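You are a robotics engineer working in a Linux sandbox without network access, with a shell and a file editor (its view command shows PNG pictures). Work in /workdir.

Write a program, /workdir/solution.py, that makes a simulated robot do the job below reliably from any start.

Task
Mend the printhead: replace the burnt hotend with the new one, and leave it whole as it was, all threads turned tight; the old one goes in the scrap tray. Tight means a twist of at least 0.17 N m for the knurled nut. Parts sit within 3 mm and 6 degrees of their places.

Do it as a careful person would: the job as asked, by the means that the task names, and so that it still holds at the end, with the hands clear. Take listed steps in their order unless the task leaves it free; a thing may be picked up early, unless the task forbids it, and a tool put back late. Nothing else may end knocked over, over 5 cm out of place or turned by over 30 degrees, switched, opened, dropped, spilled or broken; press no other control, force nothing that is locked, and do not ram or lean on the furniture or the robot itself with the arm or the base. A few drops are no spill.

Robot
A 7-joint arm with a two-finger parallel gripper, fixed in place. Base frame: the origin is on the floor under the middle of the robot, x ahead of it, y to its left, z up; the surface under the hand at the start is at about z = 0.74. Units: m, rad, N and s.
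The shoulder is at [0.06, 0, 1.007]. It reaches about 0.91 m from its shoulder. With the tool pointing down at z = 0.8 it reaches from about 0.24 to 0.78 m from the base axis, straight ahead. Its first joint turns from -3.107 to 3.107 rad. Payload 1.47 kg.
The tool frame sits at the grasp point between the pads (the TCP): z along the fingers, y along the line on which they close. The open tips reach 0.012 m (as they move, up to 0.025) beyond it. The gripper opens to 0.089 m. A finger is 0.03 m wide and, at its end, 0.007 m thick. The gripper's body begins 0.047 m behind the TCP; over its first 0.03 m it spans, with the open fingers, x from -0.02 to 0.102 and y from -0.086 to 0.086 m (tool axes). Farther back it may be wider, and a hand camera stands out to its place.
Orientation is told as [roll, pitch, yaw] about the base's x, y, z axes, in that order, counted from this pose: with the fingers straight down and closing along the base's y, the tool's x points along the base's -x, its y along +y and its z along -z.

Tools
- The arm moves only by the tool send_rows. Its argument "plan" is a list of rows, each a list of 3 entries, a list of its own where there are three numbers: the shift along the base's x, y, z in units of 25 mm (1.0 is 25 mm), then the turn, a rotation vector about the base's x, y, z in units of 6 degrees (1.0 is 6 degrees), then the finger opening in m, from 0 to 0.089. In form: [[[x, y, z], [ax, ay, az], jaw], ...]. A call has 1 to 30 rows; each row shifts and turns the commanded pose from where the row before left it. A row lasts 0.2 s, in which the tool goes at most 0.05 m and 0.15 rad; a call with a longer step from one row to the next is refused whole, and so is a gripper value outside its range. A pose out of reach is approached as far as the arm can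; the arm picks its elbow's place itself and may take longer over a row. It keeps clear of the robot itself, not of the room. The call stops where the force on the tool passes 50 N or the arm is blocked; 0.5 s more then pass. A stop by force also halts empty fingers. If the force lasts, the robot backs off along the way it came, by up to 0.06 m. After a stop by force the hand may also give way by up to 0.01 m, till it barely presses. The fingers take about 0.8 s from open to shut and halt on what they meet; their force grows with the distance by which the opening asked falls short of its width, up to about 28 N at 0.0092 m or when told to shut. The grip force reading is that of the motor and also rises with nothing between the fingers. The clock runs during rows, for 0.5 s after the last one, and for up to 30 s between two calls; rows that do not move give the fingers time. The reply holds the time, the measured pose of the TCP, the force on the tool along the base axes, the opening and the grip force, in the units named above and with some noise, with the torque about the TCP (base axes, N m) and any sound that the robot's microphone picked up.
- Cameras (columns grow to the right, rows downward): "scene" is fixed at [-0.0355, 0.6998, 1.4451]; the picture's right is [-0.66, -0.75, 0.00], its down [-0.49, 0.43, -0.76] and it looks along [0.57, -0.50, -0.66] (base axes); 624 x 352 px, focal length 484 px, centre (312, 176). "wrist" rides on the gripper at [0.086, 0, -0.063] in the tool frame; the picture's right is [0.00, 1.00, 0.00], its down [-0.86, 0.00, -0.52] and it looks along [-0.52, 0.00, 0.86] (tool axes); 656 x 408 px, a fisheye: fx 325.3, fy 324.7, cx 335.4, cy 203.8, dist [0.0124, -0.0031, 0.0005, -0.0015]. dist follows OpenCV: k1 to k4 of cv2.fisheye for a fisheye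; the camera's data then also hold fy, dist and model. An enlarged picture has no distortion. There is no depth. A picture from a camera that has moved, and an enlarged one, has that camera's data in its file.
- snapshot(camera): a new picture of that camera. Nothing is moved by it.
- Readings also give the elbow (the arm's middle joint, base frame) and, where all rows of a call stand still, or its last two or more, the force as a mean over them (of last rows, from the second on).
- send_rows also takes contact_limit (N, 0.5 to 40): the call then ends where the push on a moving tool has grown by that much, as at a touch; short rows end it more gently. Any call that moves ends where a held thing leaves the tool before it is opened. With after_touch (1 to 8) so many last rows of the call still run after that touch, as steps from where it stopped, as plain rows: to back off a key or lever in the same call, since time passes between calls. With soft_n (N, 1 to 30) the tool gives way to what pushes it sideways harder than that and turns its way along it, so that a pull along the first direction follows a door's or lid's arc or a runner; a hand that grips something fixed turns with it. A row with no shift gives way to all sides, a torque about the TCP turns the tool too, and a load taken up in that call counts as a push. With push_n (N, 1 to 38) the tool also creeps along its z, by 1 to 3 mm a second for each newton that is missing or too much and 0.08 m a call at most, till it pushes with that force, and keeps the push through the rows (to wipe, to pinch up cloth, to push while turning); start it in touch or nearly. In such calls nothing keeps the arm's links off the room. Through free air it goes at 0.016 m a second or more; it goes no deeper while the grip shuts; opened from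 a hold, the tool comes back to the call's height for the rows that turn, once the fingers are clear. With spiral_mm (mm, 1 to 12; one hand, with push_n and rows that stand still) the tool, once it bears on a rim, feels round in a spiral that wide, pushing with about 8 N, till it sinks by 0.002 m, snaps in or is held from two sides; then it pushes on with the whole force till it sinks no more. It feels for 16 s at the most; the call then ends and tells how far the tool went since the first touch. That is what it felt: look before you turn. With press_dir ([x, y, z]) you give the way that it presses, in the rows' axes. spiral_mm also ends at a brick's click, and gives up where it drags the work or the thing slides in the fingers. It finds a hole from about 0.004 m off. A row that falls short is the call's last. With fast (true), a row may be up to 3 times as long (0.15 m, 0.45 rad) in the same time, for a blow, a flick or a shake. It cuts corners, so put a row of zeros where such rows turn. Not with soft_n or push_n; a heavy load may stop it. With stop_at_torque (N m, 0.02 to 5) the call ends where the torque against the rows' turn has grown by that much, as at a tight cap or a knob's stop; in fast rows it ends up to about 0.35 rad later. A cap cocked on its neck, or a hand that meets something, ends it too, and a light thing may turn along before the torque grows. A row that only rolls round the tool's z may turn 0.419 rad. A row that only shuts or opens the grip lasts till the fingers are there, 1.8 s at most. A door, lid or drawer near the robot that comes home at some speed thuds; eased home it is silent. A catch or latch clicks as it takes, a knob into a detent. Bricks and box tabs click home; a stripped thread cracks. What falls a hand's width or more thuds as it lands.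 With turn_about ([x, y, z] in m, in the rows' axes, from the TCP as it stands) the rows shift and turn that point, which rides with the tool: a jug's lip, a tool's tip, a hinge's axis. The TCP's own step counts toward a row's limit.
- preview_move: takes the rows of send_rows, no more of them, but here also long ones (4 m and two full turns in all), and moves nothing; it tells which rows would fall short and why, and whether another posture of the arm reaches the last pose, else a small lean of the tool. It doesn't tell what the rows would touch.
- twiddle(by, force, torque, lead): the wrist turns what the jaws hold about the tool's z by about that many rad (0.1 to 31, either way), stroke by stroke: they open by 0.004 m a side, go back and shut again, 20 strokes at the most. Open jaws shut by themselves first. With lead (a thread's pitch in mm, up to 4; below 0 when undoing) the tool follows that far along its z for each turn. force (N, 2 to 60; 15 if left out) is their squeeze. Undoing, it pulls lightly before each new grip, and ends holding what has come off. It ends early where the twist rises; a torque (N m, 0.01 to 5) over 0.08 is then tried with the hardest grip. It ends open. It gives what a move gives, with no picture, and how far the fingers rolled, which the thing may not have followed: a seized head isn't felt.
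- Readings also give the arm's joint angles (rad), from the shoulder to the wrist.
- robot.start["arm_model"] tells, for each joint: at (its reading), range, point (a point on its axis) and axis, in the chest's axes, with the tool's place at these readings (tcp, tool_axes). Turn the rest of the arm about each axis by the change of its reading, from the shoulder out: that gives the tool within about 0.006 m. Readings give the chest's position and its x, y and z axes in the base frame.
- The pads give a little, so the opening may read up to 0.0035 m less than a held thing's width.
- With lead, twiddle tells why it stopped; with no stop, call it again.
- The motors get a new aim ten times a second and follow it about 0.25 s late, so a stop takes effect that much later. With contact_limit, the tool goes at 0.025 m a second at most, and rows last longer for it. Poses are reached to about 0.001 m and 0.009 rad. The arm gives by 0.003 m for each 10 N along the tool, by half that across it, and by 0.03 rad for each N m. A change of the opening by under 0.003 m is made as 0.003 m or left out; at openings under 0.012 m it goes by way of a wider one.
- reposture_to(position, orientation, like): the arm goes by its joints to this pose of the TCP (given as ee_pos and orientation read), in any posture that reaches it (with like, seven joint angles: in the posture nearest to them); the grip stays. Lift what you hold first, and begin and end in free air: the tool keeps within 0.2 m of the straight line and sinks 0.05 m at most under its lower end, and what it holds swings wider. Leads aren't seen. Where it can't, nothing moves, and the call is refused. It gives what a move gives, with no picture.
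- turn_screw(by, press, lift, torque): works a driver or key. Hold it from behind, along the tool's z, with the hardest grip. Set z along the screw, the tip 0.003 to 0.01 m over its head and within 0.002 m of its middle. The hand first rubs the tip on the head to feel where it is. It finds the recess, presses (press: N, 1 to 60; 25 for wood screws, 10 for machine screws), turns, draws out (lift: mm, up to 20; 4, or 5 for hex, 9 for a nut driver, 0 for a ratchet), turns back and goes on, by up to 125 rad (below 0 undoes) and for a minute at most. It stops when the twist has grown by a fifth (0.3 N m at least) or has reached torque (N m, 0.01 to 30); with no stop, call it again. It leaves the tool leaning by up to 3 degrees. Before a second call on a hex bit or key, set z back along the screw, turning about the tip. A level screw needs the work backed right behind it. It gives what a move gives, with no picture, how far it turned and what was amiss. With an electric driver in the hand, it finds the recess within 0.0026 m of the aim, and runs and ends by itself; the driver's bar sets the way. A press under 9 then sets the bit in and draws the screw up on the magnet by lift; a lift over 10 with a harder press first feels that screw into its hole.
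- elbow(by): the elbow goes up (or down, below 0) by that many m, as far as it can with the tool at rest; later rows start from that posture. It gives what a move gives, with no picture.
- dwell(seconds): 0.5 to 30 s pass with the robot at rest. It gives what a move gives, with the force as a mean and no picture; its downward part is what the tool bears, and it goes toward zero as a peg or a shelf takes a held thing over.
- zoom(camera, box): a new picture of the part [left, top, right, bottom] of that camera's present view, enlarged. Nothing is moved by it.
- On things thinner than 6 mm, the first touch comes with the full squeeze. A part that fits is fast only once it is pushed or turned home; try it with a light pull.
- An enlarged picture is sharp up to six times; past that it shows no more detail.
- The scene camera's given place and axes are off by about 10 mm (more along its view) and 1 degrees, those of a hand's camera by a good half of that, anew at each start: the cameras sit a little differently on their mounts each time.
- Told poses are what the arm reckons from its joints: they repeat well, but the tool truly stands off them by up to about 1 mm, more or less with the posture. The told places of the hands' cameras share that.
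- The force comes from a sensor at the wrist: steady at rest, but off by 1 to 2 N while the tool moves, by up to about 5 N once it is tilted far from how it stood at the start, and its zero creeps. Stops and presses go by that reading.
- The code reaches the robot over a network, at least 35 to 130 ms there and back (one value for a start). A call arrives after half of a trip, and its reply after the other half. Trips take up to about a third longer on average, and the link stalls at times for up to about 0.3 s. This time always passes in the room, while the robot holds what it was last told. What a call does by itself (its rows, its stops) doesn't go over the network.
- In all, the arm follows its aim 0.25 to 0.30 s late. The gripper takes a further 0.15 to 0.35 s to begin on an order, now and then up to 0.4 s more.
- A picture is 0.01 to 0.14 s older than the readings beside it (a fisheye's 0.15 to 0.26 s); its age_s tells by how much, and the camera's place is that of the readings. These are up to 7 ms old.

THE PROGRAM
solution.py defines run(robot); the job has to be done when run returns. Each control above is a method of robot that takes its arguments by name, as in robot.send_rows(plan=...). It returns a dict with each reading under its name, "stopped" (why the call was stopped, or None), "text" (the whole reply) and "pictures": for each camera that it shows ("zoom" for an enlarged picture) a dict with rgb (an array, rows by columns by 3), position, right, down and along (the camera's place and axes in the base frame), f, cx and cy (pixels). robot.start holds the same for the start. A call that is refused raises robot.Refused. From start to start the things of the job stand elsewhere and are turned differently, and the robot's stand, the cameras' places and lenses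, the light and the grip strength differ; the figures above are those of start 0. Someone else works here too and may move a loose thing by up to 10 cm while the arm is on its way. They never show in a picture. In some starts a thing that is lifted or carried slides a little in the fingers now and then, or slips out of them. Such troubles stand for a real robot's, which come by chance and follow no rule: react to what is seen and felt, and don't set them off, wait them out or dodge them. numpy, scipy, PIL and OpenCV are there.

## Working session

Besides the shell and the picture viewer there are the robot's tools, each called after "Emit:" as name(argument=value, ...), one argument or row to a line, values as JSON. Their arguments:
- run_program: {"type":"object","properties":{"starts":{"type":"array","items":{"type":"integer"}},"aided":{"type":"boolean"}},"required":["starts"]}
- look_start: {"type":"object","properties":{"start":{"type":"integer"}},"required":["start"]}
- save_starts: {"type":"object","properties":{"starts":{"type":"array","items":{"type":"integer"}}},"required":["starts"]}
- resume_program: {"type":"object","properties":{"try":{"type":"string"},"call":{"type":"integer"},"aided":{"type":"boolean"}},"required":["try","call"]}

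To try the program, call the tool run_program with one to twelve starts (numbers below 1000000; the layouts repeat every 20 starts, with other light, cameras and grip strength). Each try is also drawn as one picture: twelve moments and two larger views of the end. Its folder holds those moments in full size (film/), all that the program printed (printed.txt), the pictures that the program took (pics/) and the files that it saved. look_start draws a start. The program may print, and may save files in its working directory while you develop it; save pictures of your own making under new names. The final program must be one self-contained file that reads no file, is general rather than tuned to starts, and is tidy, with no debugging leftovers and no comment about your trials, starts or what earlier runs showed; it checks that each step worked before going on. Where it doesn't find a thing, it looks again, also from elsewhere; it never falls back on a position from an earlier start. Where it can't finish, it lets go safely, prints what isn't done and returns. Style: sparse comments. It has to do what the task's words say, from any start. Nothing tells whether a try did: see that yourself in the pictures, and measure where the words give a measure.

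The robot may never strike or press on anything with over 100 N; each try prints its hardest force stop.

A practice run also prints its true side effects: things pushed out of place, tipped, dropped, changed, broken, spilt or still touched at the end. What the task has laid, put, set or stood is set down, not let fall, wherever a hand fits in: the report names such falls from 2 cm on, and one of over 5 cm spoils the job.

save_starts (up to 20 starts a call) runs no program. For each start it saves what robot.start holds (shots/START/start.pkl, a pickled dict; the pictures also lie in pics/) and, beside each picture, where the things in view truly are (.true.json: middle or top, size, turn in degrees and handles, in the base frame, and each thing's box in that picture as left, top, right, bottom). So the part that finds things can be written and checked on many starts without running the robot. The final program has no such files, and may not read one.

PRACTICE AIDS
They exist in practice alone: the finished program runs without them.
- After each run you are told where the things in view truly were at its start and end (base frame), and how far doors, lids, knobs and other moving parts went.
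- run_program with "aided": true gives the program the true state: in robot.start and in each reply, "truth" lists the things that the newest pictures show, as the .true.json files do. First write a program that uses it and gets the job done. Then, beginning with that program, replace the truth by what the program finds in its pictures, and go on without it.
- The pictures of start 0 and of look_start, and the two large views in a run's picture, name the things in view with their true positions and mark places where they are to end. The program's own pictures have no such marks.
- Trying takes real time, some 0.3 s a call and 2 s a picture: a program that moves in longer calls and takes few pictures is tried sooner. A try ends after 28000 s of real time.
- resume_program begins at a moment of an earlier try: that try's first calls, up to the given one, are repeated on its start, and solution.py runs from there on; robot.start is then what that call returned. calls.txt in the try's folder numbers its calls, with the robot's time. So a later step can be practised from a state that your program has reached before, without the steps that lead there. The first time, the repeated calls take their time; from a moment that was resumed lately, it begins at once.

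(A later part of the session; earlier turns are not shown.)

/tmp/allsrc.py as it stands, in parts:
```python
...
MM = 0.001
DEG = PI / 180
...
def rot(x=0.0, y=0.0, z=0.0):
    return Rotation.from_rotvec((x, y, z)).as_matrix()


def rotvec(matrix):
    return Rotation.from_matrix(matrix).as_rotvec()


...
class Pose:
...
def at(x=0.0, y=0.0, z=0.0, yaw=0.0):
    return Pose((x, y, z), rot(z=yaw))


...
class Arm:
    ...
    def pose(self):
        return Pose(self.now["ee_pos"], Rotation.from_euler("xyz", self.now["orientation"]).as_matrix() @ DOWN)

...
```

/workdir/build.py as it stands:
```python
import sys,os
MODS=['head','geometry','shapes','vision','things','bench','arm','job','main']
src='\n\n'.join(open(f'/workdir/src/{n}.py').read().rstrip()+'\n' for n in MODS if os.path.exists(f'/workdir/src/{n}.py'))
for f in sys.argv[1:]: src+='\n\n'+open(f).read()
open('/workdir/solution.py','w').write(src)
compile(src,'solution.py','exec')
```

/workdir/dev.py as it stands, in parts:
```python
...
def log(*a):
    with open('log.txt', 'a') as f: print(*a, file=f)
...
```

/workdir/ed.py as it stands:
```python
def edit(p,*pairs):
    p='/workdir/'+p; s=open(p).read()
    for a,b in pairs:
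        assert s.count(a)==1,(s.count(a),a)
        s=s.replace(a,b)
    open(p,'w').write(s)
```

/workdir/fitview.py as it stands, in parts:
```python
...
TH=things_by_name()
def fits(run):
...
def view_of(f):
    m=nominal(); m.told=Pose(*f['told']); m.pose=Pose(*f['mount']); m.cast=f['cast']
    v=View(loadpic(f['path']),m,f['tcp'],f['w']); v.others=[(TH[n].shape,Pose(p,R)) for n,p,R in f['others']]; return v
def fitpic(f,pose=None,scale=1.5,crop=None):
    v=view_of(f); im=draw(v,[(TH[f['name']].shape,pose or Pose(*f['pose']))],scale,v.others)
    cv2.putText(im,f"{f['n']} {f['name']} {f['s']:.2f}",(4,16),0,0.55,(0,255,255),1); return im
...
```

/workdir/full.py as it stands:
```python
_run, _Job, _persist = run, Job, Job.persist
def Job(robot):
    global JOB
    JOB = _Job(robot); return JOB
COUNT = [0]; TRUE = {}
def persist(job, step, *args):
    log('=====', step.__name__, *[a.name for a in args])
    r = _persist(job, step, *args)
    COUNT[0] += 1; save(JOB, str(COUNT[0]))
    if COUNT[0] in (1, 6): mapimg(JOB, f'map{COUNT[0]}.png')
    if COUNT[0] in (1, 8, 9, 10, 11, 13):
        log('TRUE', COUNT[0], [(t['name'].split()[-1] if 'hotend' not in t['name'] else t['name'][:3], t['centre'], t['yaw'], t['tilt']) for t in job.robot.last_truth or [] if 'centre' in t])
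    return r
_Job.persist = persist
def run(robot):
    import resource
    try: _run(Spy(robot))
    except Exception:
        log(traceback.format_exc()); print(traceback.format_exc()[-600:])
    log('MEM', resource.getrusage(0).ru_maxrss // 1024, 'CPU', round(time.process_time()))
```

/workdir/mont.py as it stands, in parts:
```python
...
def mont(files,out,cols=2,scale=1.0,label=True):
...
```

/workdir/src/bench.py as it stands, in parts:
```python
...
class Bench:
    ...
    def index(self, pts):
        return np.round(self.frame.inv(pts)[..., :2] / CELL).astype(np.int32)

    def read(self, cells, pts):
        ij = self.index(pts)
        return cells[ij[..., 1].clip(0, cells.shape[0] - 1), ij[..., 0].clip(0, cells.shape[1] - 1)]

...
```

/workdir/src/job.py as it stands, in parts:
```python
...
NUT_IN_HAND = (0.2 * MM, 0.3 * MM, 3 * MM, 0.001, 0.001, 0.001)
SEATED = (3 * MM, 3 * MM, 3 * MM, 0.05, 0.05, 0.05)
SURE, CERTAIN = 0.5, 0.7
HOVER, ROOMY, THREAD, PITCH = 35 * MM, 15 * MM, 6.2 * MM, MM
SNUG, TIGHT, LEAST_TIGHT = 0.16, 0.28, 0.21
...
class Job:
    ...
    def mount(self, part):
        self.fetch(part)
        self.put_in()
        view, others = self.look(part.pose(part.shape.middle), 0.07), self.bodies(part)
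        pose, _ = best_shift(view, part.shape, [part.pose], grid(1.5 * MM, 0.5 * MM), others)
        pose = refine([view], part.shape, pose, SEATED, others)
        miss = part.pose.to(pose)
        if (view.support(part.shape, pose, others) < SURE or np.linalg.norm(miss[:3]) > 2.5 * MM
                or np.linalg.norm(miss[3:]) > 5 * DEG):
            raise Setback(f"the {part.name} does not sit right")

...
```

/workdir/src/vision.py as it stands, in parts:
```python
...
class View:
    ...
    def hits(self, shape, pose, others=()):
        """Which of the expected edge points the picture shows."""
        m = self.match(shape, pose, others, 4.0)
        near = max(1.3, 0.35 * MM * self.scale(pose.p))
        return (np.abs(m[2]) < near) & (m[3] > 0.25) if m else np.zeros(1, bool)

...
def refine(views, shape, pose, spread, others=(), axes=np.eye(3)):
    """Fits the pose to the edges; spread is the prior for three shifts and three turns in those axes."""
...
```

```bash
cd /workdir && awk '/===== mount new hotend/,/===== mount clamp/' runs/036_start26/log.txt | cut -c1-230; sed -n '/def hotend_shape/,/^def /p;/def fixture_shape/,/^def /p;/def clamp_shape/,/^def /p' src/shapes.py
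```

```text
===== mount new hotend
  331  {'n': 21, 'd': [-240.0, -178.9, -2.9]} t496.8 [0.2797,-0.2375,0.8064] [0.0,0.003,2.619] [0.2,0.6,0.5] 0.0288 0.0 -0.01 j3,7 -0.066 -0.288 
    fit#332 new hotend support 0.89 [258.9, -226.5, 751.0] yaw 62.3 tilt 0.0 fx [97.1, -121.8, 11.0] yaw -162.8 tilt 0.0
  333  {'n': 1, 'd': [-0.3, 0.5, -8.2]} t498.1 [0.2797,-0.2364,0.7979] [0.0,0.006,2.66] [0.2,0.8,0.3] 0.0288 0.1 -0.02 j3,7 -0.072 -0.326 
  334  {'contact_limit': 6, 'n': 7, 'd': [0.0, 0.0, -27.0]} t500.1 [0.2795,-0.2368,0.7711] [0.0,0.006,2.658] [0.2,0.8,0.3] 0.0288 0.1 -0.02 j3,7 -0.077 -0.337 
    fit#335 new hotend support 0.84 [258.8, -226.6, 751.0] yaw 62.3 tilt 0.0 fx [97.2, -121.8, 11.0] yaw -162.7 tilt 0.0
  336  {'n': 1, 'd': [0.4, -0.8, 0.5]} t501.3 [0.28,-0.2377,0.7712] [0.0,-0.007,2.658] [0.1,0.8,0.4] 0.0288 0.0 -0.02 j3,7 -0.075 -0.332 
  337  {'n': 1, 'd': [0.0, 0.0, 0.0]} t502.8 [0.2799,-0.2377,0.7711] [0.0,-0.009,2.658] [0.3,0.7,0.3] 0.018 27.9 -0.01 j3,7 -0.075 -0.33 
  338  {'n': 4, 'd': [0.0, 0.0, 6.0]} t504.2 [0.2799,-0.2376,0.7771] [0.0,-0.007,2.658] [0.1,0.8,0.0] 0.018 27.4 -0.02 j3,7 -0.077 -0.328 
  339  {'n': 1, 'd': [0.0, 0.0, 6.5]} t505.2 [0.28,-0.2377,0.7839] [0.0,-0.005,2.658] [0.5,0.4,0.1] 0.018 28.1 -0.02 j3,7 -0.077 -0.326 
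  340  {'n': 22, 'd': [297.3, 85.0, 16.5]} t510.2 [0.5778,-0.1535,0.7999] [0.005,0.002,-0.783] [0.2,0.9,0.0] 0.018 28.6 -0.02 j3,7 0.265 -2.534 
    fit#341 new hotend (held) support 0.69 [597.8, -173.4, 776.3] yaw -134.9 tilt 3.5 fx [-179.9, 80.6, 36.3] yaw 0.0 tilt 3.5
  343  {'contact_limit': 5, 'n': 7, 'd': [-4.2, 4.2, -23.4]} t512.8 [0.5735,-0.1492,0.7765] [0.004,-0.058,-0.784] [0.3,0.6,-0.1] 0.018 28.4 -0.02 j3,7 0.234 -2.471 
  344  {'contact_limit': 2.5, 'n': 12, 'd': [0.0, 0.0, -11.6]} t515.6 [0.5744,-0.1496,0.7702] [0.004,-0.058,-0.784] [-0.1,0.5,0.9] 0.018 28.0 -0.03 j3,7 0.23 -2.466 ['stopped in row 11: the force on the tool changed by as much as 
  345  {'n': 1, 'd': [0.0, 0.0, 0.0]} t516.8 [0.5744,-0.1496,0.7702] [0.004,-0.058,-0.784] [0.2,0.5,0.3] 0.0288 0.1 -0.02 j3,7 0.23 -2.466 
  346  {'n': 5, 'd': [0.0, 0.0, 35.0]} t518.5 [0.5741,-0.1492,0.8049] [0.004,-0.058,-0.784] [0.3,0.8,-0.1] 0.0288 0.0 -0.02 j3,7 0.255 -2.489 
  347  {'n': 24, 'd': [3.2, -3.6, 1.6]} t524.0 [0.5762,-0.1538,0.8072] [0.0,0.002,2.356] [0.0,1.1,0.2] 0.0288 0.2 -0.02 j3,7 -0.272 0.382 
    fit#348 new hotend support 0.84 [590.0, -170.4, 751.0] yaw -135.1 tilt 0.0 fx [-176.6, 73.0, 11.0] yaw -0.2 tilt 0.0
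  349  {'n': 1, 'd': [-3.1, 0.4, -8.4]} t525.3 [0.5732,-0.1541,0.7991] [-0.004,-0.005,2.356] [0.3,0.6,0.3] 0.0288 0.0 -0.02 j3,7 -0.265 0.367 
  350  {'contact_limit': 6, 'n': 7, 'd': [0.0, 0.0, -27.0]} t527.3 [0.5733,-0.1537,0.7715] [-0.005,-0.005,2.356] [0.3,1.0,0.3] 0.0288 0.0 -0.02 j3,7 -0.25 0.353 
    fit#351 new hotend support 0.87 [590.1, -170.1, 751.0] yaw -135.1 tilt 0.0 fx [-176.8, 72.8, 11.0] yaw -0.2 tilt 0.0
  352  {'n': 1, 'd': [-0.1, 0.5, 0.2]} t528.5 [0.5729,-0.1529,0.7715] [0.0,0.002,2.347] [0.1,0.8,0.3] 0.0288 0.3 -0.02 j3,7 -0.257 0.37 
  353  {'n': 1, 'd': [0.2, -0.1, 0.2]} t529.4 [0.5728,-0.1526,0.7726] [0.0,0.002,2.356] [0.0,0.8,0.3] 0.0288 0.1 -0.02 j3,7 -0.255 0.363 
  354  {'n': 1, 'd': [0.2, -0.3, -0.5]} t530.2 [0.5733,-0.1535,0.7715] [0.0,0.002,2.356] [0.2,1.0,0.1] 0.0288 0.0 -0.02 j3,7 -0.255 0.36 
  355  {'n': 1, 'd': [-0.1, 0.2, 0.1]} t531.1 [0.5733,-0.1535,0.7715] [0.0,0.002,2.356] [0.0,1.0,0.2] 0.0288 0.0 -0.02 j3,7 -0.255 0.36 
  356  {'n': 1, 'd': [-0.1, 0.2, 0.1]} t531.9 [0.5733,-0.1534,0.7715] [0.0,0.002,2.356] [0.2,1.0,0.3] 0.0288 0.0 -0.01 j3,7 -0.255 0.36 
  357  {'n': 1, 'd': [0.0, 0.0, 0.0]} t533.4 [0.5733,-0.1526,0.7721] [0.0,0.004,2.356] [0.3,1.2,1.9] 0.0184 26.9 -0.01 j3,7 -0.255 0.361 
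  358  {'n': 4, 'd': [0.0, 0.0, 6.0]} t534.9 [0.5731,-0.1534,0.7776] [0.0,0.002,2.356] [0.2,0.7,0.1] 0.0184 28.7 -0.02 j3,7 -0.258 0.363 
  359  {'n': 1, 'd': [0.0, 0.0, 2.3]} t535.7 [0.5732,-0.1532,0.7808] [0.0,0.002,2.356] [0.3,0.7,-0.2] 0.0184 28.2 -0.01 j3,7 -0.26 0.365 
  360  {'n': 14, 'd': [-182.2, -68.3, 76.9]} t539.2 [0.3916,-0.2223,0.8565] [-0.002,-0.004,2.354] [0.1,0.9,-0.1] 0.0184 28.2 -0.02 j3,7 -0.433 0.223 
  361  {'contact_limit': 8, 'n': 6, 'd': [0.0, 0.0, -47.0]} t541.9 [0.391,-0.2219,0.8095] [-0.002,-0.004,2.354] [0.3,0.7,0.0] 0.0184 28.1 -0.01 j3,7 -0.429 0.161 
    fit#362 new hotend (held) support 0.84 [408.8, -239.4, 788.5] yaw -134.8 tilt 3.5 fx [0.3, -6.6, 48.5] yaw 0.1 tilt 3.5
    fit#362 fixture support 0.75 [413.6, -243.3, 740.0] yaw -134.9 tilt 0.0 fx [-0.4, -0.5, 0.0] yaw 0.0 tilt 0.0
  363  {'n': 1, 'd': [0.2, 0.1, -3.8]} t543.4 [0.3914,-0.2217,0.8059] [-0.002,-0.061,2.354] [0.3,0.9,0.2] 0.0184 27.9 -0.01 j3,7 -0.426 0.126 
  364  {'n': 1, 'd': [-0.1, 0.4, 0.4]} t544.2 [0.3915,-0.2213,0.807] [-0.002,-0.061,2.354] [0.2,1.0,0.2] 0.0184 27.8 -0.01 j3,7 -0.426 0.127 
  365  {'contact_limit': 4, 'n': 19, 'd': [0.0, 0.0, -18.6]} t548.4 [0.392,-0.2217,0.7914] [-0.002,-0.061,2.354] [0.1,1.0,0.9] 0.0184 28.3 -0.01 j3,7 -0.415 0.101 ['stopped in row 18: the force on the tool changed by as much as wa
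  366  {'n': 1, 'd': [0.0, 0.0, 0.0]} t549.6 [0.3918,-0.2216,0.7913] [-0.007,-0.068,2.356] [0.2,0.9,0.6] 0.0293 0.0 0.0 j3,7 -0.415 0.091 
  367  {'n': 5, 'd': [0.0, 0.0, 35.0]} t551.3 [0.3914,-0.2214,0.8264] [0.0,-0.07,2.354] [0.2,0.8,0.4] 0.0293 0.1 -0.01 j3,7 -0.429 0.155 
    fit#368 new hotend support 0.84 [408.1, -239.0, 769.2] yaw -134.1 tilt 3.2 fx [0.5, -7.4, 29.2] yaw 0.9 tilt 3.2
== saved 8 call 368
TRUE 8 [('new', [0.408, -0.239, 0.769], -134.0, 7), ('clamp', [0.293, -0.127, 0.756], -137.0, 0), ('fan', [0.351, -0.336, 0.747], 45.0, 0), ('cover', [0.255, -0.352, 0.748], -135.0, 0), ('nut', [0.391, -0.103, 0.747], -166.0, 0), 
===== mount clamp
def fixture_shape():
    s = Shape()
    s.prism(outline(128, 104, 6, 0, -4), 0, 6)
    s.prism(outline(90, 76, 5, 0, -4), 6, 16.2)
    for side in (-1, 1):
        s.cylinder(2.9, 16, STUD_TOP, STUD_X * side, rims=False)
        s.solid(outline(6.4, 4, 0, 9.5 * side, 16.5), 16, 30)
    return s


def bridge_shape(height, span, arch, deck):
def clamp_shape():
    s = bridge_shape(32, 20.7, 22.5, 28)
    for side in (-1, 1):
        s.solid(outline(42, 2.5, 0, 0, 21.75 * side), 22.5, 32)
    for poly, z in ((outline(41, 41), 32), (outline(41, 41), 28), (circle(17, n=32), 28), (circle(17, n=32), 22.5)):
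        s.ring(poly, z)
    s.spot("purple", level(np.r_[outline(74, 32), outline(50, 36)], 32))
    return s


def cover_shape():
def hotend_shape(block, body):
    s = Shape()
    s.cylinder(3.9, -26, -22.1, axes=ALONG_Y, rims=False)
    s.solid(circle(1, n=4), -30.5, -26, ALONG_Y)
    s.prism(outline(17.7, 16.2), -22.1, -10.1, ALONG_Y)
    s.solid(circle(5.5, n=12), -5.2, 20.8, ALONG_Y)
    for y in -5.2 + FIN_PITCH * np.arange(7):
        s.cylinder(11, y, y + 1.55, axes=ALONG_Y)
    s.cylinder(6, 20.8, 27.1, axes=ALONG_Y, rims=False)
    s.cylinder(8, 27.1, 30.7, axes=ALONG_Y)
    s.spot(block, level(outline(8, 5, 0, 0, -16), 6))
    s.spot(body, [(x, y, 6) for x in (-2, 2) for y in (0, 8, 16, 24, 28)])
    s.spot("mat", level(np.r_[outline(48, 36), [(0, 46), (0, -46)]], -11))
    return s


def tray_shape():
```

```bash
cd /workdir && cat fitview.py | head -60; for d in runs/034_* runs/036_*; do python3 - $d <<'E'
import sys,re,ast
d=sys.argv[1]
try: L=open(d+'/log.txt').read().split('\n')
except: sys.exit()
try: i=L.index('===== mount new hotend'); j=next(k for k,l in enumerate(L) if l.startswith('TRUE 8'))
except: sys.exit()
w=[re.search(r'\] (0\.01[6-9]\d*|0\.02[01]\d*) (2\d)',l) for l in L[i:j]]
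w=[x.group(1) for x in w if x]
T=ast.literal_eval(L[j][L[j].index('['):])
print(d[5:],'w',w[0],w[-1],'true',[t[3] for t in T if t[0]=='new'],[l[4:13]+l[-10:] for l in L[i:j] if 'fit#' in l and 'hotend' in l][-2:])
E
done
```

```text
from vt import *
def things_by_name():
    n,c,f,cl,b,nw,tr=make_things()
    d={t.name:t for t in [n[0],c,f,cl,b,nw,tr]}; d['fixture']=Thing('fixture',fixture_shape(),1); d['head']=Thing('head',printhead_shape([*n,c,cl]),1); return d
TH=things_by_name()
def fits(run):
    out=[]
    with open(f'/workdir/runs/{run}/fits.pkl','rb') as f:
        while True:
            try: out.append(pickle.load(f))
            except EOFError: break
    zs=sorted(glob.glob(f'/workdir/runs/{run}/pics/*zoom.png'),key=lambda p:int(os.path.basename(p).split('_')[0]))
    js=[json.load(open(p[:-4]+'.json')) for p in zs]
    keys=np.array([[*j['position'],j['cx']/1e3,j['cy']/1e3,j['f']/1e3] for j in js])
    ns=sorted({f['n'] for f in out})
    for f in out:
        if 'key' in f: f['path']=zs[np.linalg.norm(keys-np.array(f['key'])/[1,1,1,1e3,1e3,1e3],axis=1).argmin()]
        else: f['path']=zs[ns.index(f['n'])]
    return out
def loadpic(p):
    j=json.load(open(p[:-4]+'.json')); j['rgb']=cv2.imread(p)[...,::-1]; return j
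def view_of(f):
    m=nominal(); m.told=Pose(*f['told']); m.pose=Pose(*f['mount']); m.cast=f['cast']
    v=View(loadpic(f['path']),m,f['tcp'],f['w']); v.others=[(TH[n].shape,Pose(p,R)) for n,p,R in f['others']]; return v
def fitpic(f,pose=None,scale=1.5,crop=None):
    v=view_of(f); im=draw(v,[(TH[f['name']].shape,pose or Pose(*f['pose']))],scale,v.others)
    cv2.putText(im,f"{f['n']} {f['name']} {f['s']:.2f}",(4,16),0,0.55,(0,255,255),1); return im
if __name__=='__main__':
    F=[f for f in fits(sys.argv[1]) if str(f['n']) in sys.argv[3:]]
    mont([fitpic(f,scale=float(sys.argv[2])) for f in F],'/tmp/fit.png',2)
034_start0 w 0.018 0.018 true [1] ['fit#364 n0 tilt 3.8', 'fit#374 n3 tilt 0.9']
034_start16 w 0.0181 0.0181 true [2] ['fit#365 n4 tilt 1.1', 'fit#374 n0 tilt 1.0']
034_start21 w 0.018 0.018 true [0] ['fit#345 n0 tilt 3.2', 'fit#351 n0 tilt 0.2']
034_start24 w 0.0179 0.0179 true [3] ['fit#346 n3 tilt 0.4', 'fit#353 n1 tilt 2.1']
034_start5 w 0.0179 0.0179 true [0] ['fit#377 n5 tilt 0.2', 'fit#387 n2 tilt 0.5']
034_start7 w 0.0184 0.0179 true [1] ['fit#361 n0 tilt 4.6', 'fit#367 n2 tilt 0.7']
034_start8 w 0.018 0.018 true [2] ['fit#347 n3 tilt 0.6', 'fit#357 n7 tilt 1.7']
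036_start23 w 0.018 0.018 true [2] ['fit#340 n4 tilt 0.3', 'fit#348 n0 tilt 1.8']
036_start26 w 0.018 0.0184 true [7] ['fit#362 n1 tilt 3.5', 'fit#368 n9 tilt 3.2']
036_start31 w 0.0178 0.0178 true [3] ['fit#391 n2 tilt 0.6', 'fit#401 n2 tilt 1.6']
036_start33 w 0.018 0.018 true [2] ['fit#343 n1 tilt 0.3', 'fit#348 n3 tilt 1.8']
036_start39 w 0.0184 0.0184 true [92] ['fit#405 n1 tilt 0.1', 'fit#415 n0 tilt 2.0']
036_start40 w 0.018 0.018 true [2] ['fit#339 n2 tilt 0.3', 'fit#349 n4 tilt 1.7']
```

```bash
cd /workdir && python3 build.py >/dev/null; cat > t27.py <<'E'
from fitview import *
import re,ast
ims=[]
for d in sorted(glob.glob('runs/034_*')+glob.glob('runs/036_*')):
    L=open(d+'/log.txt').read().split('\n')
    j=next((k for k,l in enumerate(L) if l.startswith('TRUE 8')),None)
    if j is None: continue
    T=[t for t in ast.literal_eval(L[j][L[j].index('['):]) if t[0]=='new'][0]
    F=[f for f in fits(d[5:]) if f['name']=='new hotend' and not f['held']]; f=F[-1]
    v=view_of(f); sh=TH['new hotend'].shape; p0=Pose(*f['pose']); out=[]
    base=at(*p0.p,p0.yaw)
    for r0 in (-10,0,10):
        p=refine([v],sh,base*Pose(R=rot(y=r0*DEG)),(1*MM,1*MM,1*MM,.01,.3,.03),v.others,base.R)
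        e=rotvec(base.R.T@p.R)/DEG
        out.append(f"{e[1]:5.1f}({e[0]:4.1f}) s{v.hits(sh,p,v.others).sum()}")
    print(d[5:],T[3],*out)
    if d[-2:] in('26','39','21','31'): ims.append(fitpic(f,p,1.6))
mont(ims,'/tmp/fit.png',2)
E
python3 t27.py
```

```text
034_start0 1  -1.6( 0.1) s343  -1.5( 0.0) s347  -1.3( 0.1) s346
034_start16 2   1.8( 0.1) s324   2.0( 0.1) s322   3.9( 0.1) s340
034_start21 0   0.1( 0.1) s333   0.3( 0.1) s333   0.4( 0.1) s334
034_start24 3  -3.9( 0.1) s356  -3.8( 0.1) s355   5.3( 0.2) s324
034_start5 0   0.6( 0.1) s333   0.9( 0.0) s335   1.0( 0.1) s333
034_start7 1   1.1(-0.0) s324   1.3(-0.0) s324   4.5(-0.0) s334
034_start8 2  -4.2( 0.1) s349  -2.6( 0.1) s341  -2.5( 0.1) s341
036_start23 2  -3.9( 0.0) s353  -2.6( 0.0) s346   6.1( 0.1) s321
036_start26 7 -13.5( 0.1) s318   6.1( 0.0) s333   6.1( 0.0) s335
036_start31 3   2.5( 0.1) s337   3.1( 0.1) s338   4.0( 0.1) s343
036_start33 2  -6.8( 0.2) s318   2.1( 0.0) s338   2.2( 0.0) s338
036_start39 92  -2.3( 0.1) s355  -2.3( 0.1) s355  -2.2( 0.1) s355
036_start40 2  -7.4( 0.1) s322   2.0( 0.0) s345   2.0( 0.0) s346
```

View /tmp/fit.png

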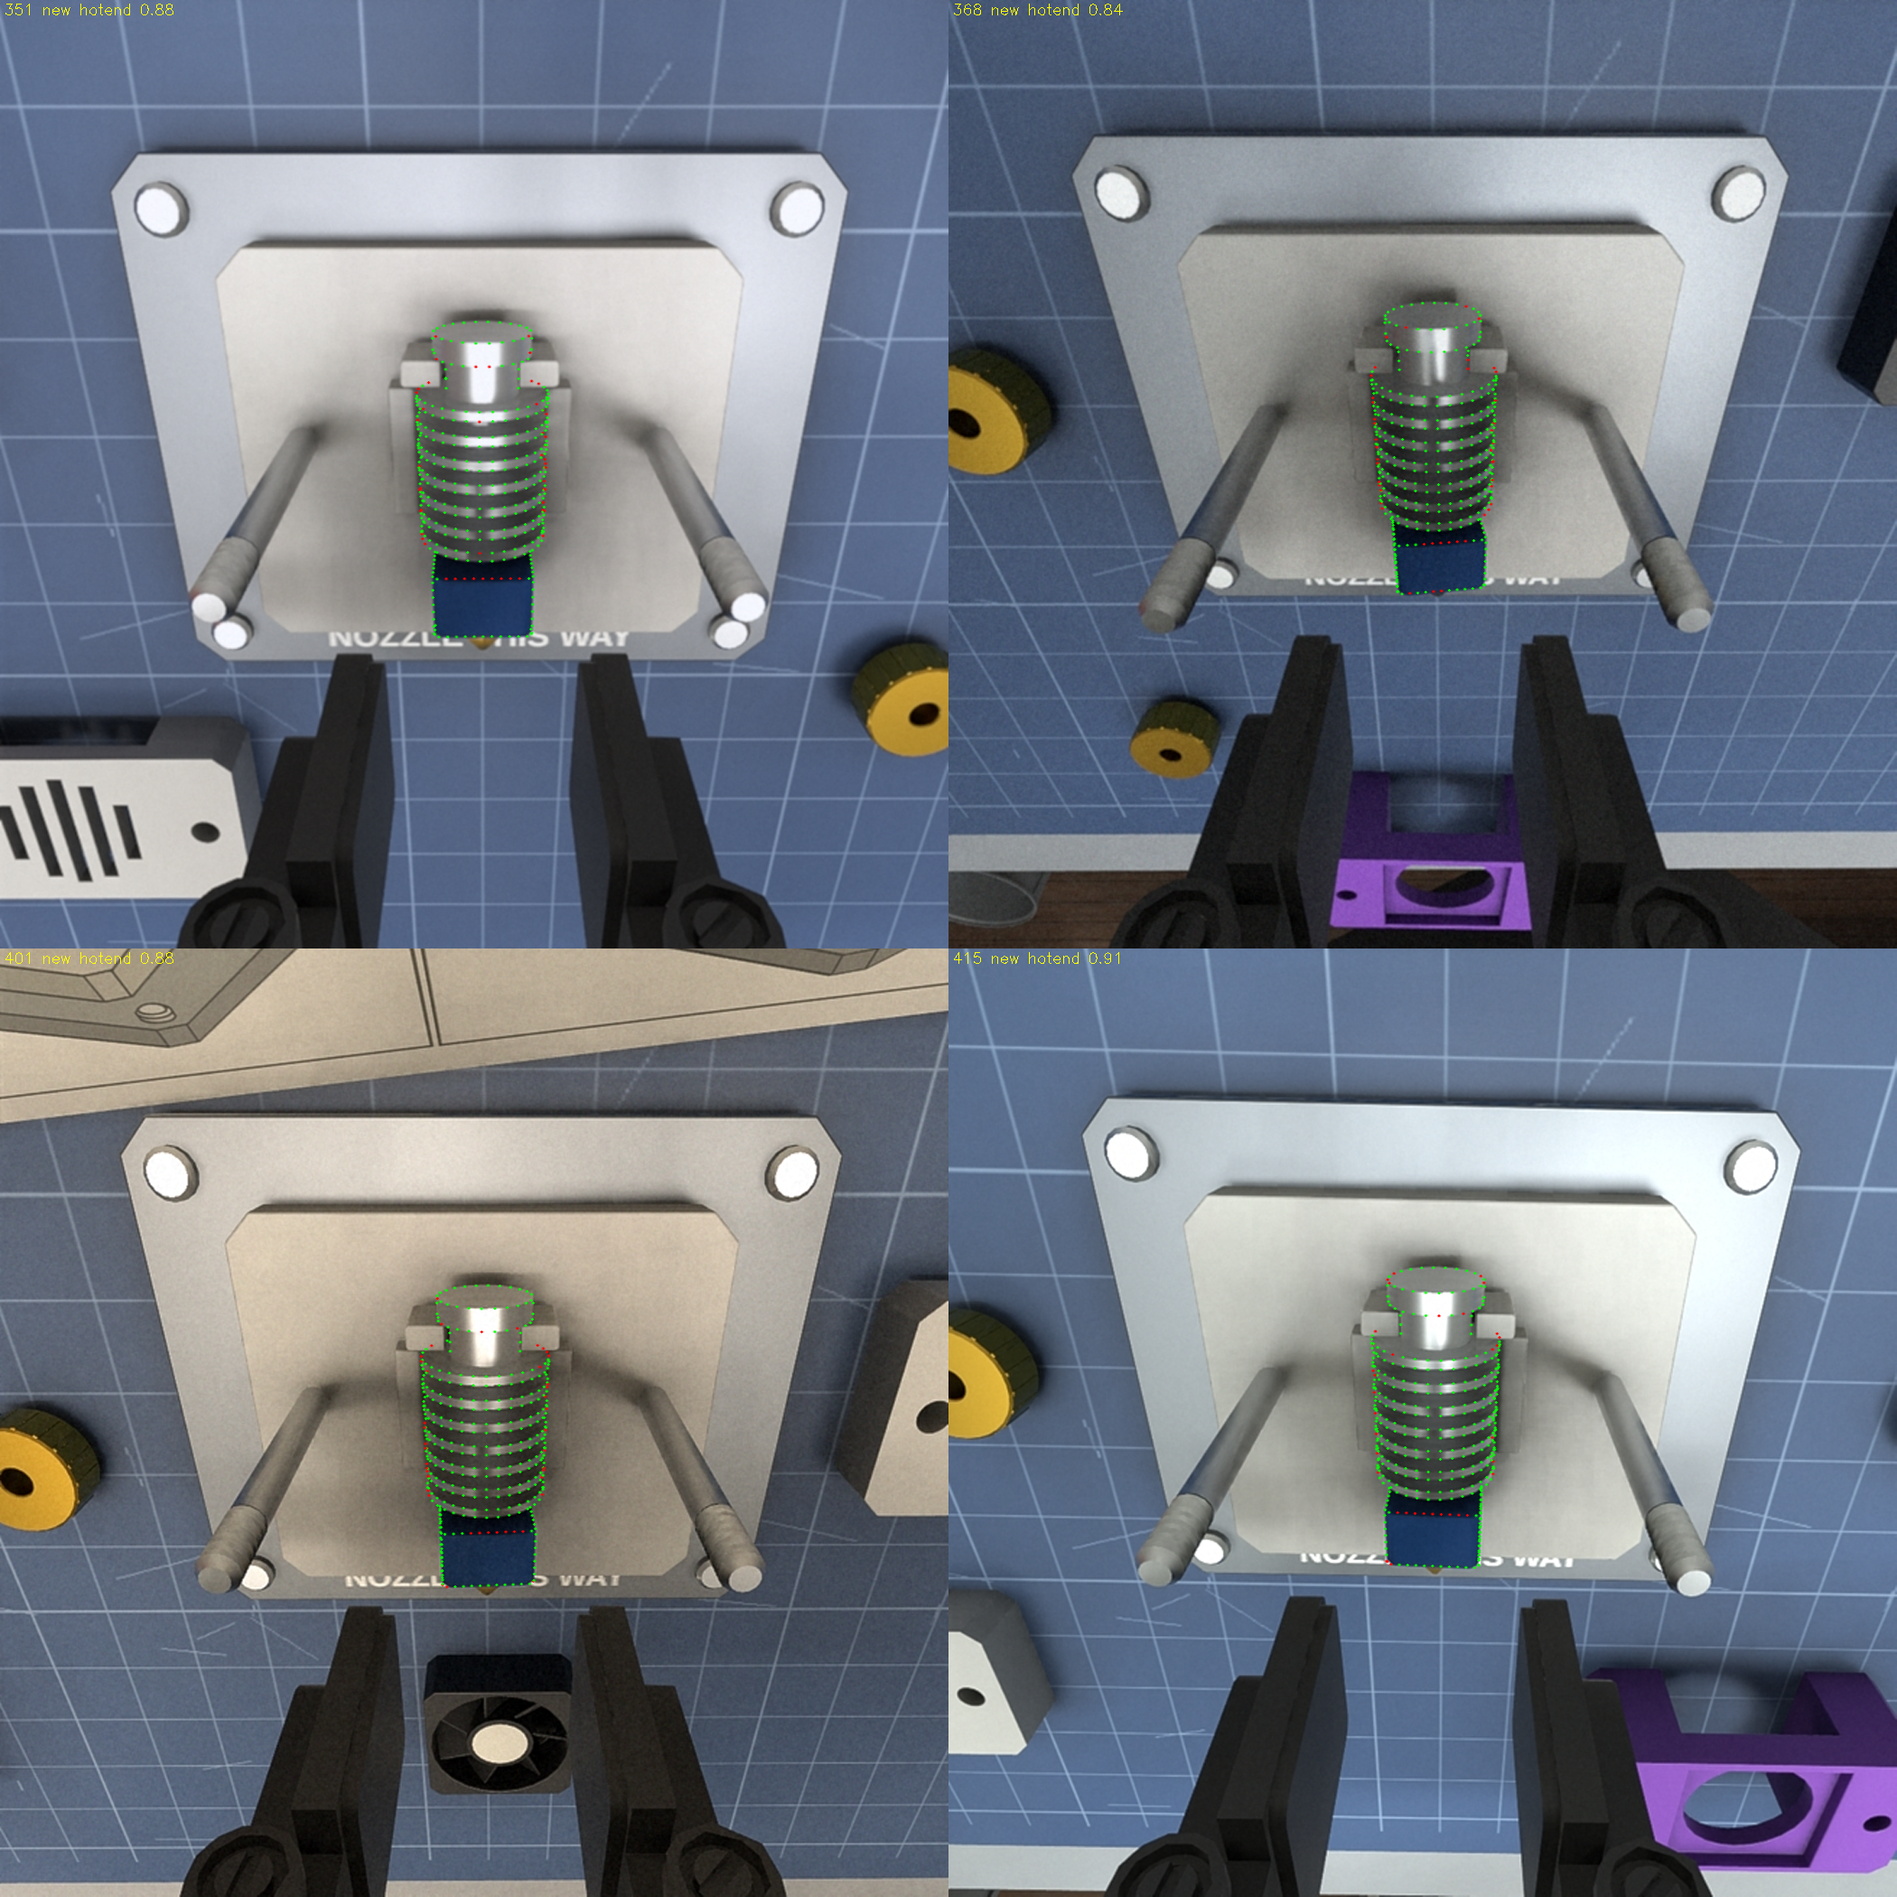

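```bash
cd /workdir && python3 - <<'E'
from ed import edit
edit('src/job.py',
('''SEATED = (3 * MM, 3 * MM, 3 * MM, 0.05, 0.05, 0.05)
''','''SEATED = (3 * MM, 3 * MM, 3 * MM, 0.05, 0.05, 0.05)
CRADLED = (3 * MM, 3 * MM, 3 * MM, 0.02, 0.3, 0.05)
'''),
('''pose = refine([view], part.shape, pose, SEATED, others)''','''pose = refine([view], part.shape, pose, CRADLED if part.rolls else SEATED, others, pose.R)'''),
('''> 5 * DEG):''','''> 4.5 * DEG):'''))
E
cat e10.py; grep saved runs/036_start26/log.txt | sed -n 7,8p
```

```text
# resume in mid-step: seed.txt = "RUN STATE LOSTTHING step:thing ..."
ARGS=open('/workdir/seed.txt').read().split()
def run(robot):
    job=restore(robot,f'/workdir/runs/{ARGS[0]}/state_{ARGS[1]}.pkl'); a=job.arm
    a.now=robot.start; a.aim=a.pose; a.jaw=min(.089,a.width)
    T=dict(nut=job.nuts[0],nut1=job.nuts[1],cover=job.cover,fan=job.fan,clamp=job.clamp,new=job.new,burnt=job.burnt)
    if ARGS[2] in T: T[ARGS[2]].lose(a.pose); job.grip=T[ARGS[2]].grips[0]
    for item in ARGS[3:]:
        step,name=item.split(':'); EVENTS.clear()
        try:
            log('=====',item); job.persist(getattr(job,step),T[name])
        except Exception as e:
            log(traceback.format_exc()); print(item,*EVENTS,repr(e)); return
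        print(item,*EVENTS)
    job.withdraw()
_pick=Job.pick
def pick(job,thing):
    _pick(job,thing); EVENTS.append(f'{job.grip.use[0]}{job.grip.cost:.0f}')
Job.pick=pick
== saved 7 call 330
== saved 8 call 368
```

```bash
cd /workdir && sed -i "s/        print(item,\*EVENTS)$/        print(item,*EVENTS,[t['tilt'] for t in job.robot.last_truth or [] if t['name']==NAMES.get(T[name].name,T[name].name) and 'tilt' in t])/" e10.py && echo "036_start26 8 none mount:new mount:new mount:new mount:new" > seed.txt && python3 build.py dev.py e10.py
```

```text
(no output)
```

Emit:
resume_program(
  try="036_start26",
  call=368,
  aided=true,
)

```text
start 26: the program ran to its end; ended at 678 s after 110 calls; force stops 0; side effects: none; picture: runs/037_start26/film.png
truly, at the start (base frame, m): new hotend middle [0.258, -0.226, 0.751], turned 62.0 degrees; purple clamp middle [0.414, -0.244, 0.774], turned -135.0 degrees; black fan middle [0.414, -0.244, 0.793], turned -135.0 degrees; grey fan cover middle [0.414, -0.244, 0.798], turned -135.0 degrees; knurled nut middle [0.437, -0.221, 0.813], turned -135.0 degrees; knurled nut middle [0.39, -0.267, 0.813], turned -135.0 degrees; burnt hotend middle [0.408, -0.239, 0.769], turned -135.0 degrees; scrap tray top [0.548, -0.045, 0.744], turned -135.0 degrees; scrap tray middle [0.548, -0.045, 0.753], turned -135.0 degrees
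truly, at the end (base frame, m): new hotend middle [0.409, -0.239, 0.769], turned -135.0 degrees; purple clamp middle [0.293, -0.127, 0.756], turned -137.0 degrees; black fan middle [0.351, -0.336, 0.747], turned 45.0 degrees; grey fan cover middle [0.255, -0.352, 0.748], turned -135.0 degrees; knurled nut middle [0.391, -0.103, 0.747], turned -166.0 degrees; knurled nut middle [0.481, -0.172, 0.747], turned -159.0 degrees; burnt hotend middle [0.55, -0.047, 0.755], turned -60.0 degrees; scrap tray top [0.548, -0.045, 0.744], turned -135.0 degrees; leaflet middle [0.489, -0.45, 0.873], turned -142.0 degrees; scrap tray middle [0.548, -0.045, 0.753], turned -135.0 degrees
mount:new s0 [3]
mount:new s0 the new hotend does not sit right s1 [1]
mount:new s1 [3]
mount:new s1 [4]
```

```bash
cd /workdir && grep "fit#\|!!\|contact_limit': 4\|0.01[78]\d* 2" runs/037_start26/log.txt | cut -c1-175 | head -50
```

```text
    fit#371 new hotend support 0.82 [407.8, -239.0, 769.0] yaw -133.7 tilt 0.0 fx [0.7, -7.6, 29.0] yaw 1.3 tilt 0.0
    fit#374 new hotend support 0.83 [408.0, -238.6, 769.0] yaw -134.4 tilt 0.0 fx [0.3, -7.7, 29.0] yaw 0.5 tilt 0.0
  380  {'n': 1, 'd': [0.0, 0.0, 0.0]} t563.6 [0.391,-0.222,0.7897] [-0.002,0.002,2.363] [0.6,1.1,0.2] 0.018 27.5 0.02 j3,7 -0.415 0.119 
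  381  {'n': 4, 'd': [0.0, 0.0, 6.0]} t565.1 [0.3905,-0.2219,0.7959] [-0.002,0.002,2.362] [0.3,0.7,0.0] 0.018 27.5 -0.01 j3,7 -0.421 0.133 
  382  {'n': 2, 'd': [0.0, 0.0, 13.8]} t566.1 [0.3903,-0.2218,0.8097] [-0.002,0.002,2.362] [0.4,0.6,-0.1] 0.018 27.8 -0.01 j3,7 -0.426 0.159 
  383  {'n': 2, 'd': [0.6, 0.3, 0.0]} t567.2 [0.3914,-0.2217,0.8096] [-0.002,0.002,2.362] [0.6,0.8,0.0] 0.018 28.1 -0.01 j3,7 -0.426 0.159 
    fit#384 new hotend (held) support 0.86 [408.6, -238.3, 789.2] yaw -134.4 tilt 0.9 fx [-0.3, -7.5, 49.2] yaw 0.5 tilt 0.9
    fit#384 fixture support 0.70 [413.5, -243.1, 740.0] yaw -134.9 tilt 0.0 fx [-0.4, -0.7, 0.0] yaw 0.0 tilt 0.0
  385  {'n': 2, 'd': [-0.2, 0.6, -5.2]} t568.8 [0.3919,-0.2211,0.8053] [0.002,-0.009,2.353] [0.4,0.8,0.0] 0.018 28.2 0.0 j3,7 -0.422 0.161 
  386  {'n': 1, 'd': [-0.6, 0.0, -0.4]} t569.6 [0.3904,-0.2212,0.8037] [0.002,-0.01,2.353] [0.3,0.9,0.0] 0.018 28.4 -0.01 j3,7 -0.422 0.157 
  387  {'n': 1, 'd': [0.5, 0.1, 0.6]} t570.5 [0.3914,-0.2209,0.805] [-0.005,-0.007,2.353] [0.3,1.0,-0.2] 0.018 27.7 -0.01 j3,7 -0.422 0.15 
  388  {'n': 1, 'd': [-0.1, -0.1, -0.2]} t571.3 [0.3917,-0.221,0.8052] [0.002,-0.01,2.351] [0.2,0.8,-0.1] 0.018 28.1 -0.01 j3,7 -0.422 0.161 
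  389  {'n': 1, 'd': [-0.3, -0.0, -0.2]} t572.2 [0.3906,-0.2213,0.8047] [0.002,-0.01,2.351] [0.4,1.0,-0.3] 0.018 27.6 -0.01 j3,7 -0.422 0.159 
  390  {'n': 1, 'd': [0.3, 0.1, 0.0]} t573.0 [0.3906,-0.2211,0.8045] [0.002,-0.01,2.351] [0.4,0.9,-0.3] 0.018 28.4 -0.01 j3,7 -0.422 0.161 
  391  {'contact_limit': 4, 'n': 18, 'd': [0.0, 0.0, -17.8]} t577.3 [0.3911,-0.221,0.7898] [-0.005,-0.009,2.352] [0.2,0.9,1.0] 0.018 27.2 0.0 j3,7 -0.412 0.12 ['stopped in row
    fit#394 new hotend support 0.86 [407.9, -238.5, 769.1] yaw -134.7 tilt 2.3 fx [0.3, -7.9, 29.1] yaw 0.3 tilt 2.3
    fit#396 new hotend support 0.84 [407.7, -238.6, 769.0] yaw -134.4 tilt 0.0 fx [0.5, -7.9, 29.0] yaw 0.5 tilt 0.0
    fit#399 new hotend support 0.87 [407.7, -238.0, 769.0] yaw -134.3 tilt 0.0 fx [0.1, -8.3, 29.0] yaw 0.6 tilt 0.0
  404  {'n': 1, 'd': [0.0, 0.0, 0.0]} t590.2 [0.3905,-0.2213,0.7899] [-0.002,0.0,2.37] [0.3,0.7,0.1] 0.018 27.7 -0.01 j3,7 -0.412 0.115 
  405  {'n': 4, 'd': [0.0, 0.0, 6.0]} t591.6 [0.3903,-0.2213,0.7951] [-0.002,0.0,2.368] [0.3,0.5,-0.2] 0.018 28.5 0.0 j3,7 -0.415 0.126 
  406  {'n': 2, 'd': [0.0, 0.0, 14.3]} t592.7 [0.3902,-0.2215,0.8098] [-0.002,0.0,2.368] [0.3,0.7,-0.2] 0.018 27.8 -0.01 j3,7 -0.422 0.152 
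  407  {'n': 2, 'd': [0.6, -0.0, 0.0]} t593.7 [0.3913,-0.2212,0.8095] [-0.002,0.0,2.36] [0.2,1.0,0.0] 0.018 27.7 0.0 j3,7 -0.421 0.161 
    fit#408 new hotend (held) support 0.83 [408.4, -238.2, 788.6] yaw -134.8 tilt 0.2 fx [-0.3, -7.7, 48.6] yaw 0.1 tilt 0.2
    fit#408 fixture support 0.68 [413.7, -243.3, 740.0] yaw -134.9 tilt 0.0 fx [-0.4, -0.4, 0.0] yaw 0.0 tilt 0.0
  409  {'n': 2, 'd': [-0.1, 0.6, -5.0]} t595.3 [0.3909,-0.2203,0.8048] [-0.002,-0.001,2.361] [0.1,0.8,-0.2] 0.018 27.8 -0.01 j3,7 -0.419 0.155 
  410  {'n': 1, 'd': [0.2, -0.5, 0.1]} t596.2 [0.3912,-0.2215,0.805] [-0.002,0.0,2.359] [0.0,1.1,-0.2] 0.018 27.8 -0.01 j3,7 -0.419 0.152 
  411  {'n': 1, 'd': [-0.0, 0.4, -0.0]} t597.0 [0.3912,-0.2213,0.8049] [-0.002,0.0,2.359] [0.1,1.1,-0.1] 0.018 28.0 -0.01 j3,7 -0.419 0.152 
  412  {'n': 1, 'd': [-0.0, 0.2, 0.0]} t597.9 [0.3911,-0.2202,0.8047] [0.007,-0.005,2.361] [0.0,0.9,0.1] 0.018 27.5 -0.01 j3,7 -0.419 0.166 
  413  {'n': 1, 'd': [0.0, -0.4, 0.1]} t598.7 [0.391,-0.2214,0.8045] [-0.001,-0.002,2.359] [0.2,0.9,0.0] 0.018 28.3 -0.01 j3,7 -0.419 0.152 
  414  {'n': 1, 'd': [0.1, 0.2, 0.2]} t599.6 [0.3912,-0.2213,0.8046] [-0.001,0.0,2.359] [0.2,0.8,0.0] 0.018 27.6 -0.01 j3,7 -0.419 0.152 
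  415  {'contact_limit': 4, 'n': 18, 'd': [0.0, 0.0, -17.7]} t603.7 [0.3919,-0.2208,0.7899] [-0.002,0.0,2.362] [-0.1,0.9,0.2] 0.018 28.3 -0.02 j3,7 -0.41 0.126 ['stopped in ro
    fit#418 new hotend support 0.88 [408.3, -238.9, 769.3] yaw -134.4 tilt 5.6 fx [0.3, -7.3, 29.3] yaw 0.6 tilt 5.6
!! Setback the new hotend does not sit right
    fit#420 new hotend support 0.83 [408.5, -239.1, 769.0] yaw -133.8 tilt 0.0 fx [0.3, -7.0, 29.0] yaw 1.2 tilt 0.0
    fit#423 new hotend support 0.79 [408.4, -238.5, 769.0] yaw -134.4 tilt 0.0 fx [-0.0, -7.5, 29.0] yaw 0.6 tilt 0.0
  425  {'n': 1, 'd': [0.0, 0.0, 0.0]} t614.0 [0.3886,-0.219,0.7888] [-0.002,0.18,2.37] [0.2,0.4,0.2] 0.018 27.6 -0.03 j3,7 -0.408 0.248 
  426  {'n': 4, 'd': [0.0, 0.0, 6.0]} t615.4 [0.3882,-0.2193,0.795] [-0.001,0.178,2.37] [-0.2,0.7,-0.6] 0.018 27.8 -0.03 j3,7 -0.414 0.265 
  427  {'n': 2, 'd': [0.0, 0.0, 13.8]} t616.5 [0.3884,-0.2195,0.8091] [-0.001,0.178,2.37] [-0.1,0.9,-0.3] 0.018 27.3 -0.02 j3,7 -0.417 0.297 
  428  {'n': 2, 'd': [-0.4, 0.5, 0.0]} t617.5 [0.3886,-0.2191,0.809] [0.006,0.173,2.355] [0.0,0.8,-0.6] 0.018 27.9 -0.02 j3,7 -0.412 0.335 
    fit#429 new hotend (held) support 0.89 [408.4, -238.9, 789.3] yaw -135.1 tilt 0.5 fx [0.2, -7.3, 49.3] yaw -0.2 tilt 0.5
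    fit#429 fixture support 0.74 [413.9, -243.3, 740.0] yaw -134.8 tilt 0.0 fx [-0.5, -0.2, 0.0] yaw 0.1 tilt 0.0
  430  {'n': 2, 'd': [-0.3, 0.7, -5.4]} t619.1 [0.3883,-0.2182,0.8032] [-0.002,0.178,2.353] [0.1,0.5,-0.5] 0.018 27.7 -0.02 j3,7 -0.414 0.316 
  431  {'contact_limit': 4, 'n': 18, 'd': [0.0, 0.0, -17.7]} t623.4 [0.3885,-0.2185,0.7888] [0.003,0.183,2.352] [-0.3,0.4,0.4] 0.018 27.5 -0.02 j3,7 -0.407 0.302 ['stopped in 
    fit#434 new hotend support 0.86 [408.6, -238.8, 769.6] yaw -134.9 tilt 0.4 fx [0.0, -7.2, 29.6] yaw 0.0 tilt 0.4
    fit#436 new hotend support 0.86 [408.4, -238.3, 769.0] yaw -134.8 tilt 0.0 fx [-0.2, -7.6, 29.0] yaw 0.1 tilt 0.0
    fit#439 new hotend support 0.81 [408.2, -238.3, 769.0] yaw -134.8 tilt 0.0 fx [-0.1, -7.8, 29.0] yaw 0.1 tilt 0.0
  445  {'n': 1, 'd': [0.0, 0.0, 0.0]} t637.0 [0.3885,-0.2195,0.7892] [-0.002,0.176,2.361] [0.1,0.8,-0.1] 0.018 27.7 0.0 j3,7 -0.412 0.258 
  446  {'n': 4, 'd': [0.0, 0.0, 6.0]} t638.4 [0.3883,-0.2193,0.7953] [-0.002,0.176,2.361] [0.0,0.4,-0.5] 0.018 27.5 -0.02 j3,7 -0.417 0.276 
  447  {'n': 2, 'd': [0.0, 0.0, 13.8]} t639.5 [0.3882,-0.2192,0.8092] [-0.002,0.176,2.361] [-0.2,0.5,-0.8] 0.018 27.5 -0.02 j3,7 -0.421 0.309 
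  448  {'n': 2, 'd': [-0.4, 0.3, 0.0]} t640.5 [0.3883,-0.2191,0.809] [-0.002,0.176,2.361] [-0.2,0.5,-0.7] 0.018 28.0 -0.02 j3,7 -0.419 0.309 grep: warning: stray \ before d
```

```bash
cd /workdir && python3 build.py dev.py full.py && cat rep.py
```

```text
import sys,re,glob
for r in sys.argv[1:]:
  for d in sorted(glob.glob(f'/workdir/runs/{r}*')):
    try: L=open(d+'/log.txt').read()
    except FileNotFoundError: continue
    out=[]
    for b in L.split('===== ')[1:]:
        name=b.split('\n')[0]; tag=''.join(w[0] for w in name.replace('_',' ').split()); ev=[]
        for l in b.split('\n'):
            if l.startswith('!!'): ev.append(re.sub(r'^!! \w+ (the |a )?','',l)[:42])
            elif l.startswith('IDENTIFY'): ev.append('I'+re.search(r' (\d\.\d\d) ',l).group(1)+'/'+re.search(r'tilt (\d+)',l).group(1))
            elif l.startswith('REFUSED'): ev.append(l[:40])
        k=b.count("'contact_limit': 4,")
        if tag in('mnh','mf') and k>1: ev.append(f'{k}tries')
        if ev: out.append(f"{tag}: "+', '.join(ev))
    low=sorted((float(s),n) for n,s in re.findall(r'fit#\d+ (.*?) support (\S+)',L) if n not in('head','fixture'))[:2]
    T=re.search(r'TRUE 13 (.*)',L); tilt=T and [t for n,c,y,t in eval(T.group(1)) if n=='new']
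    print(d.split('/')[-1][4:],'|'.join(out),low,'roll',tilt)
```

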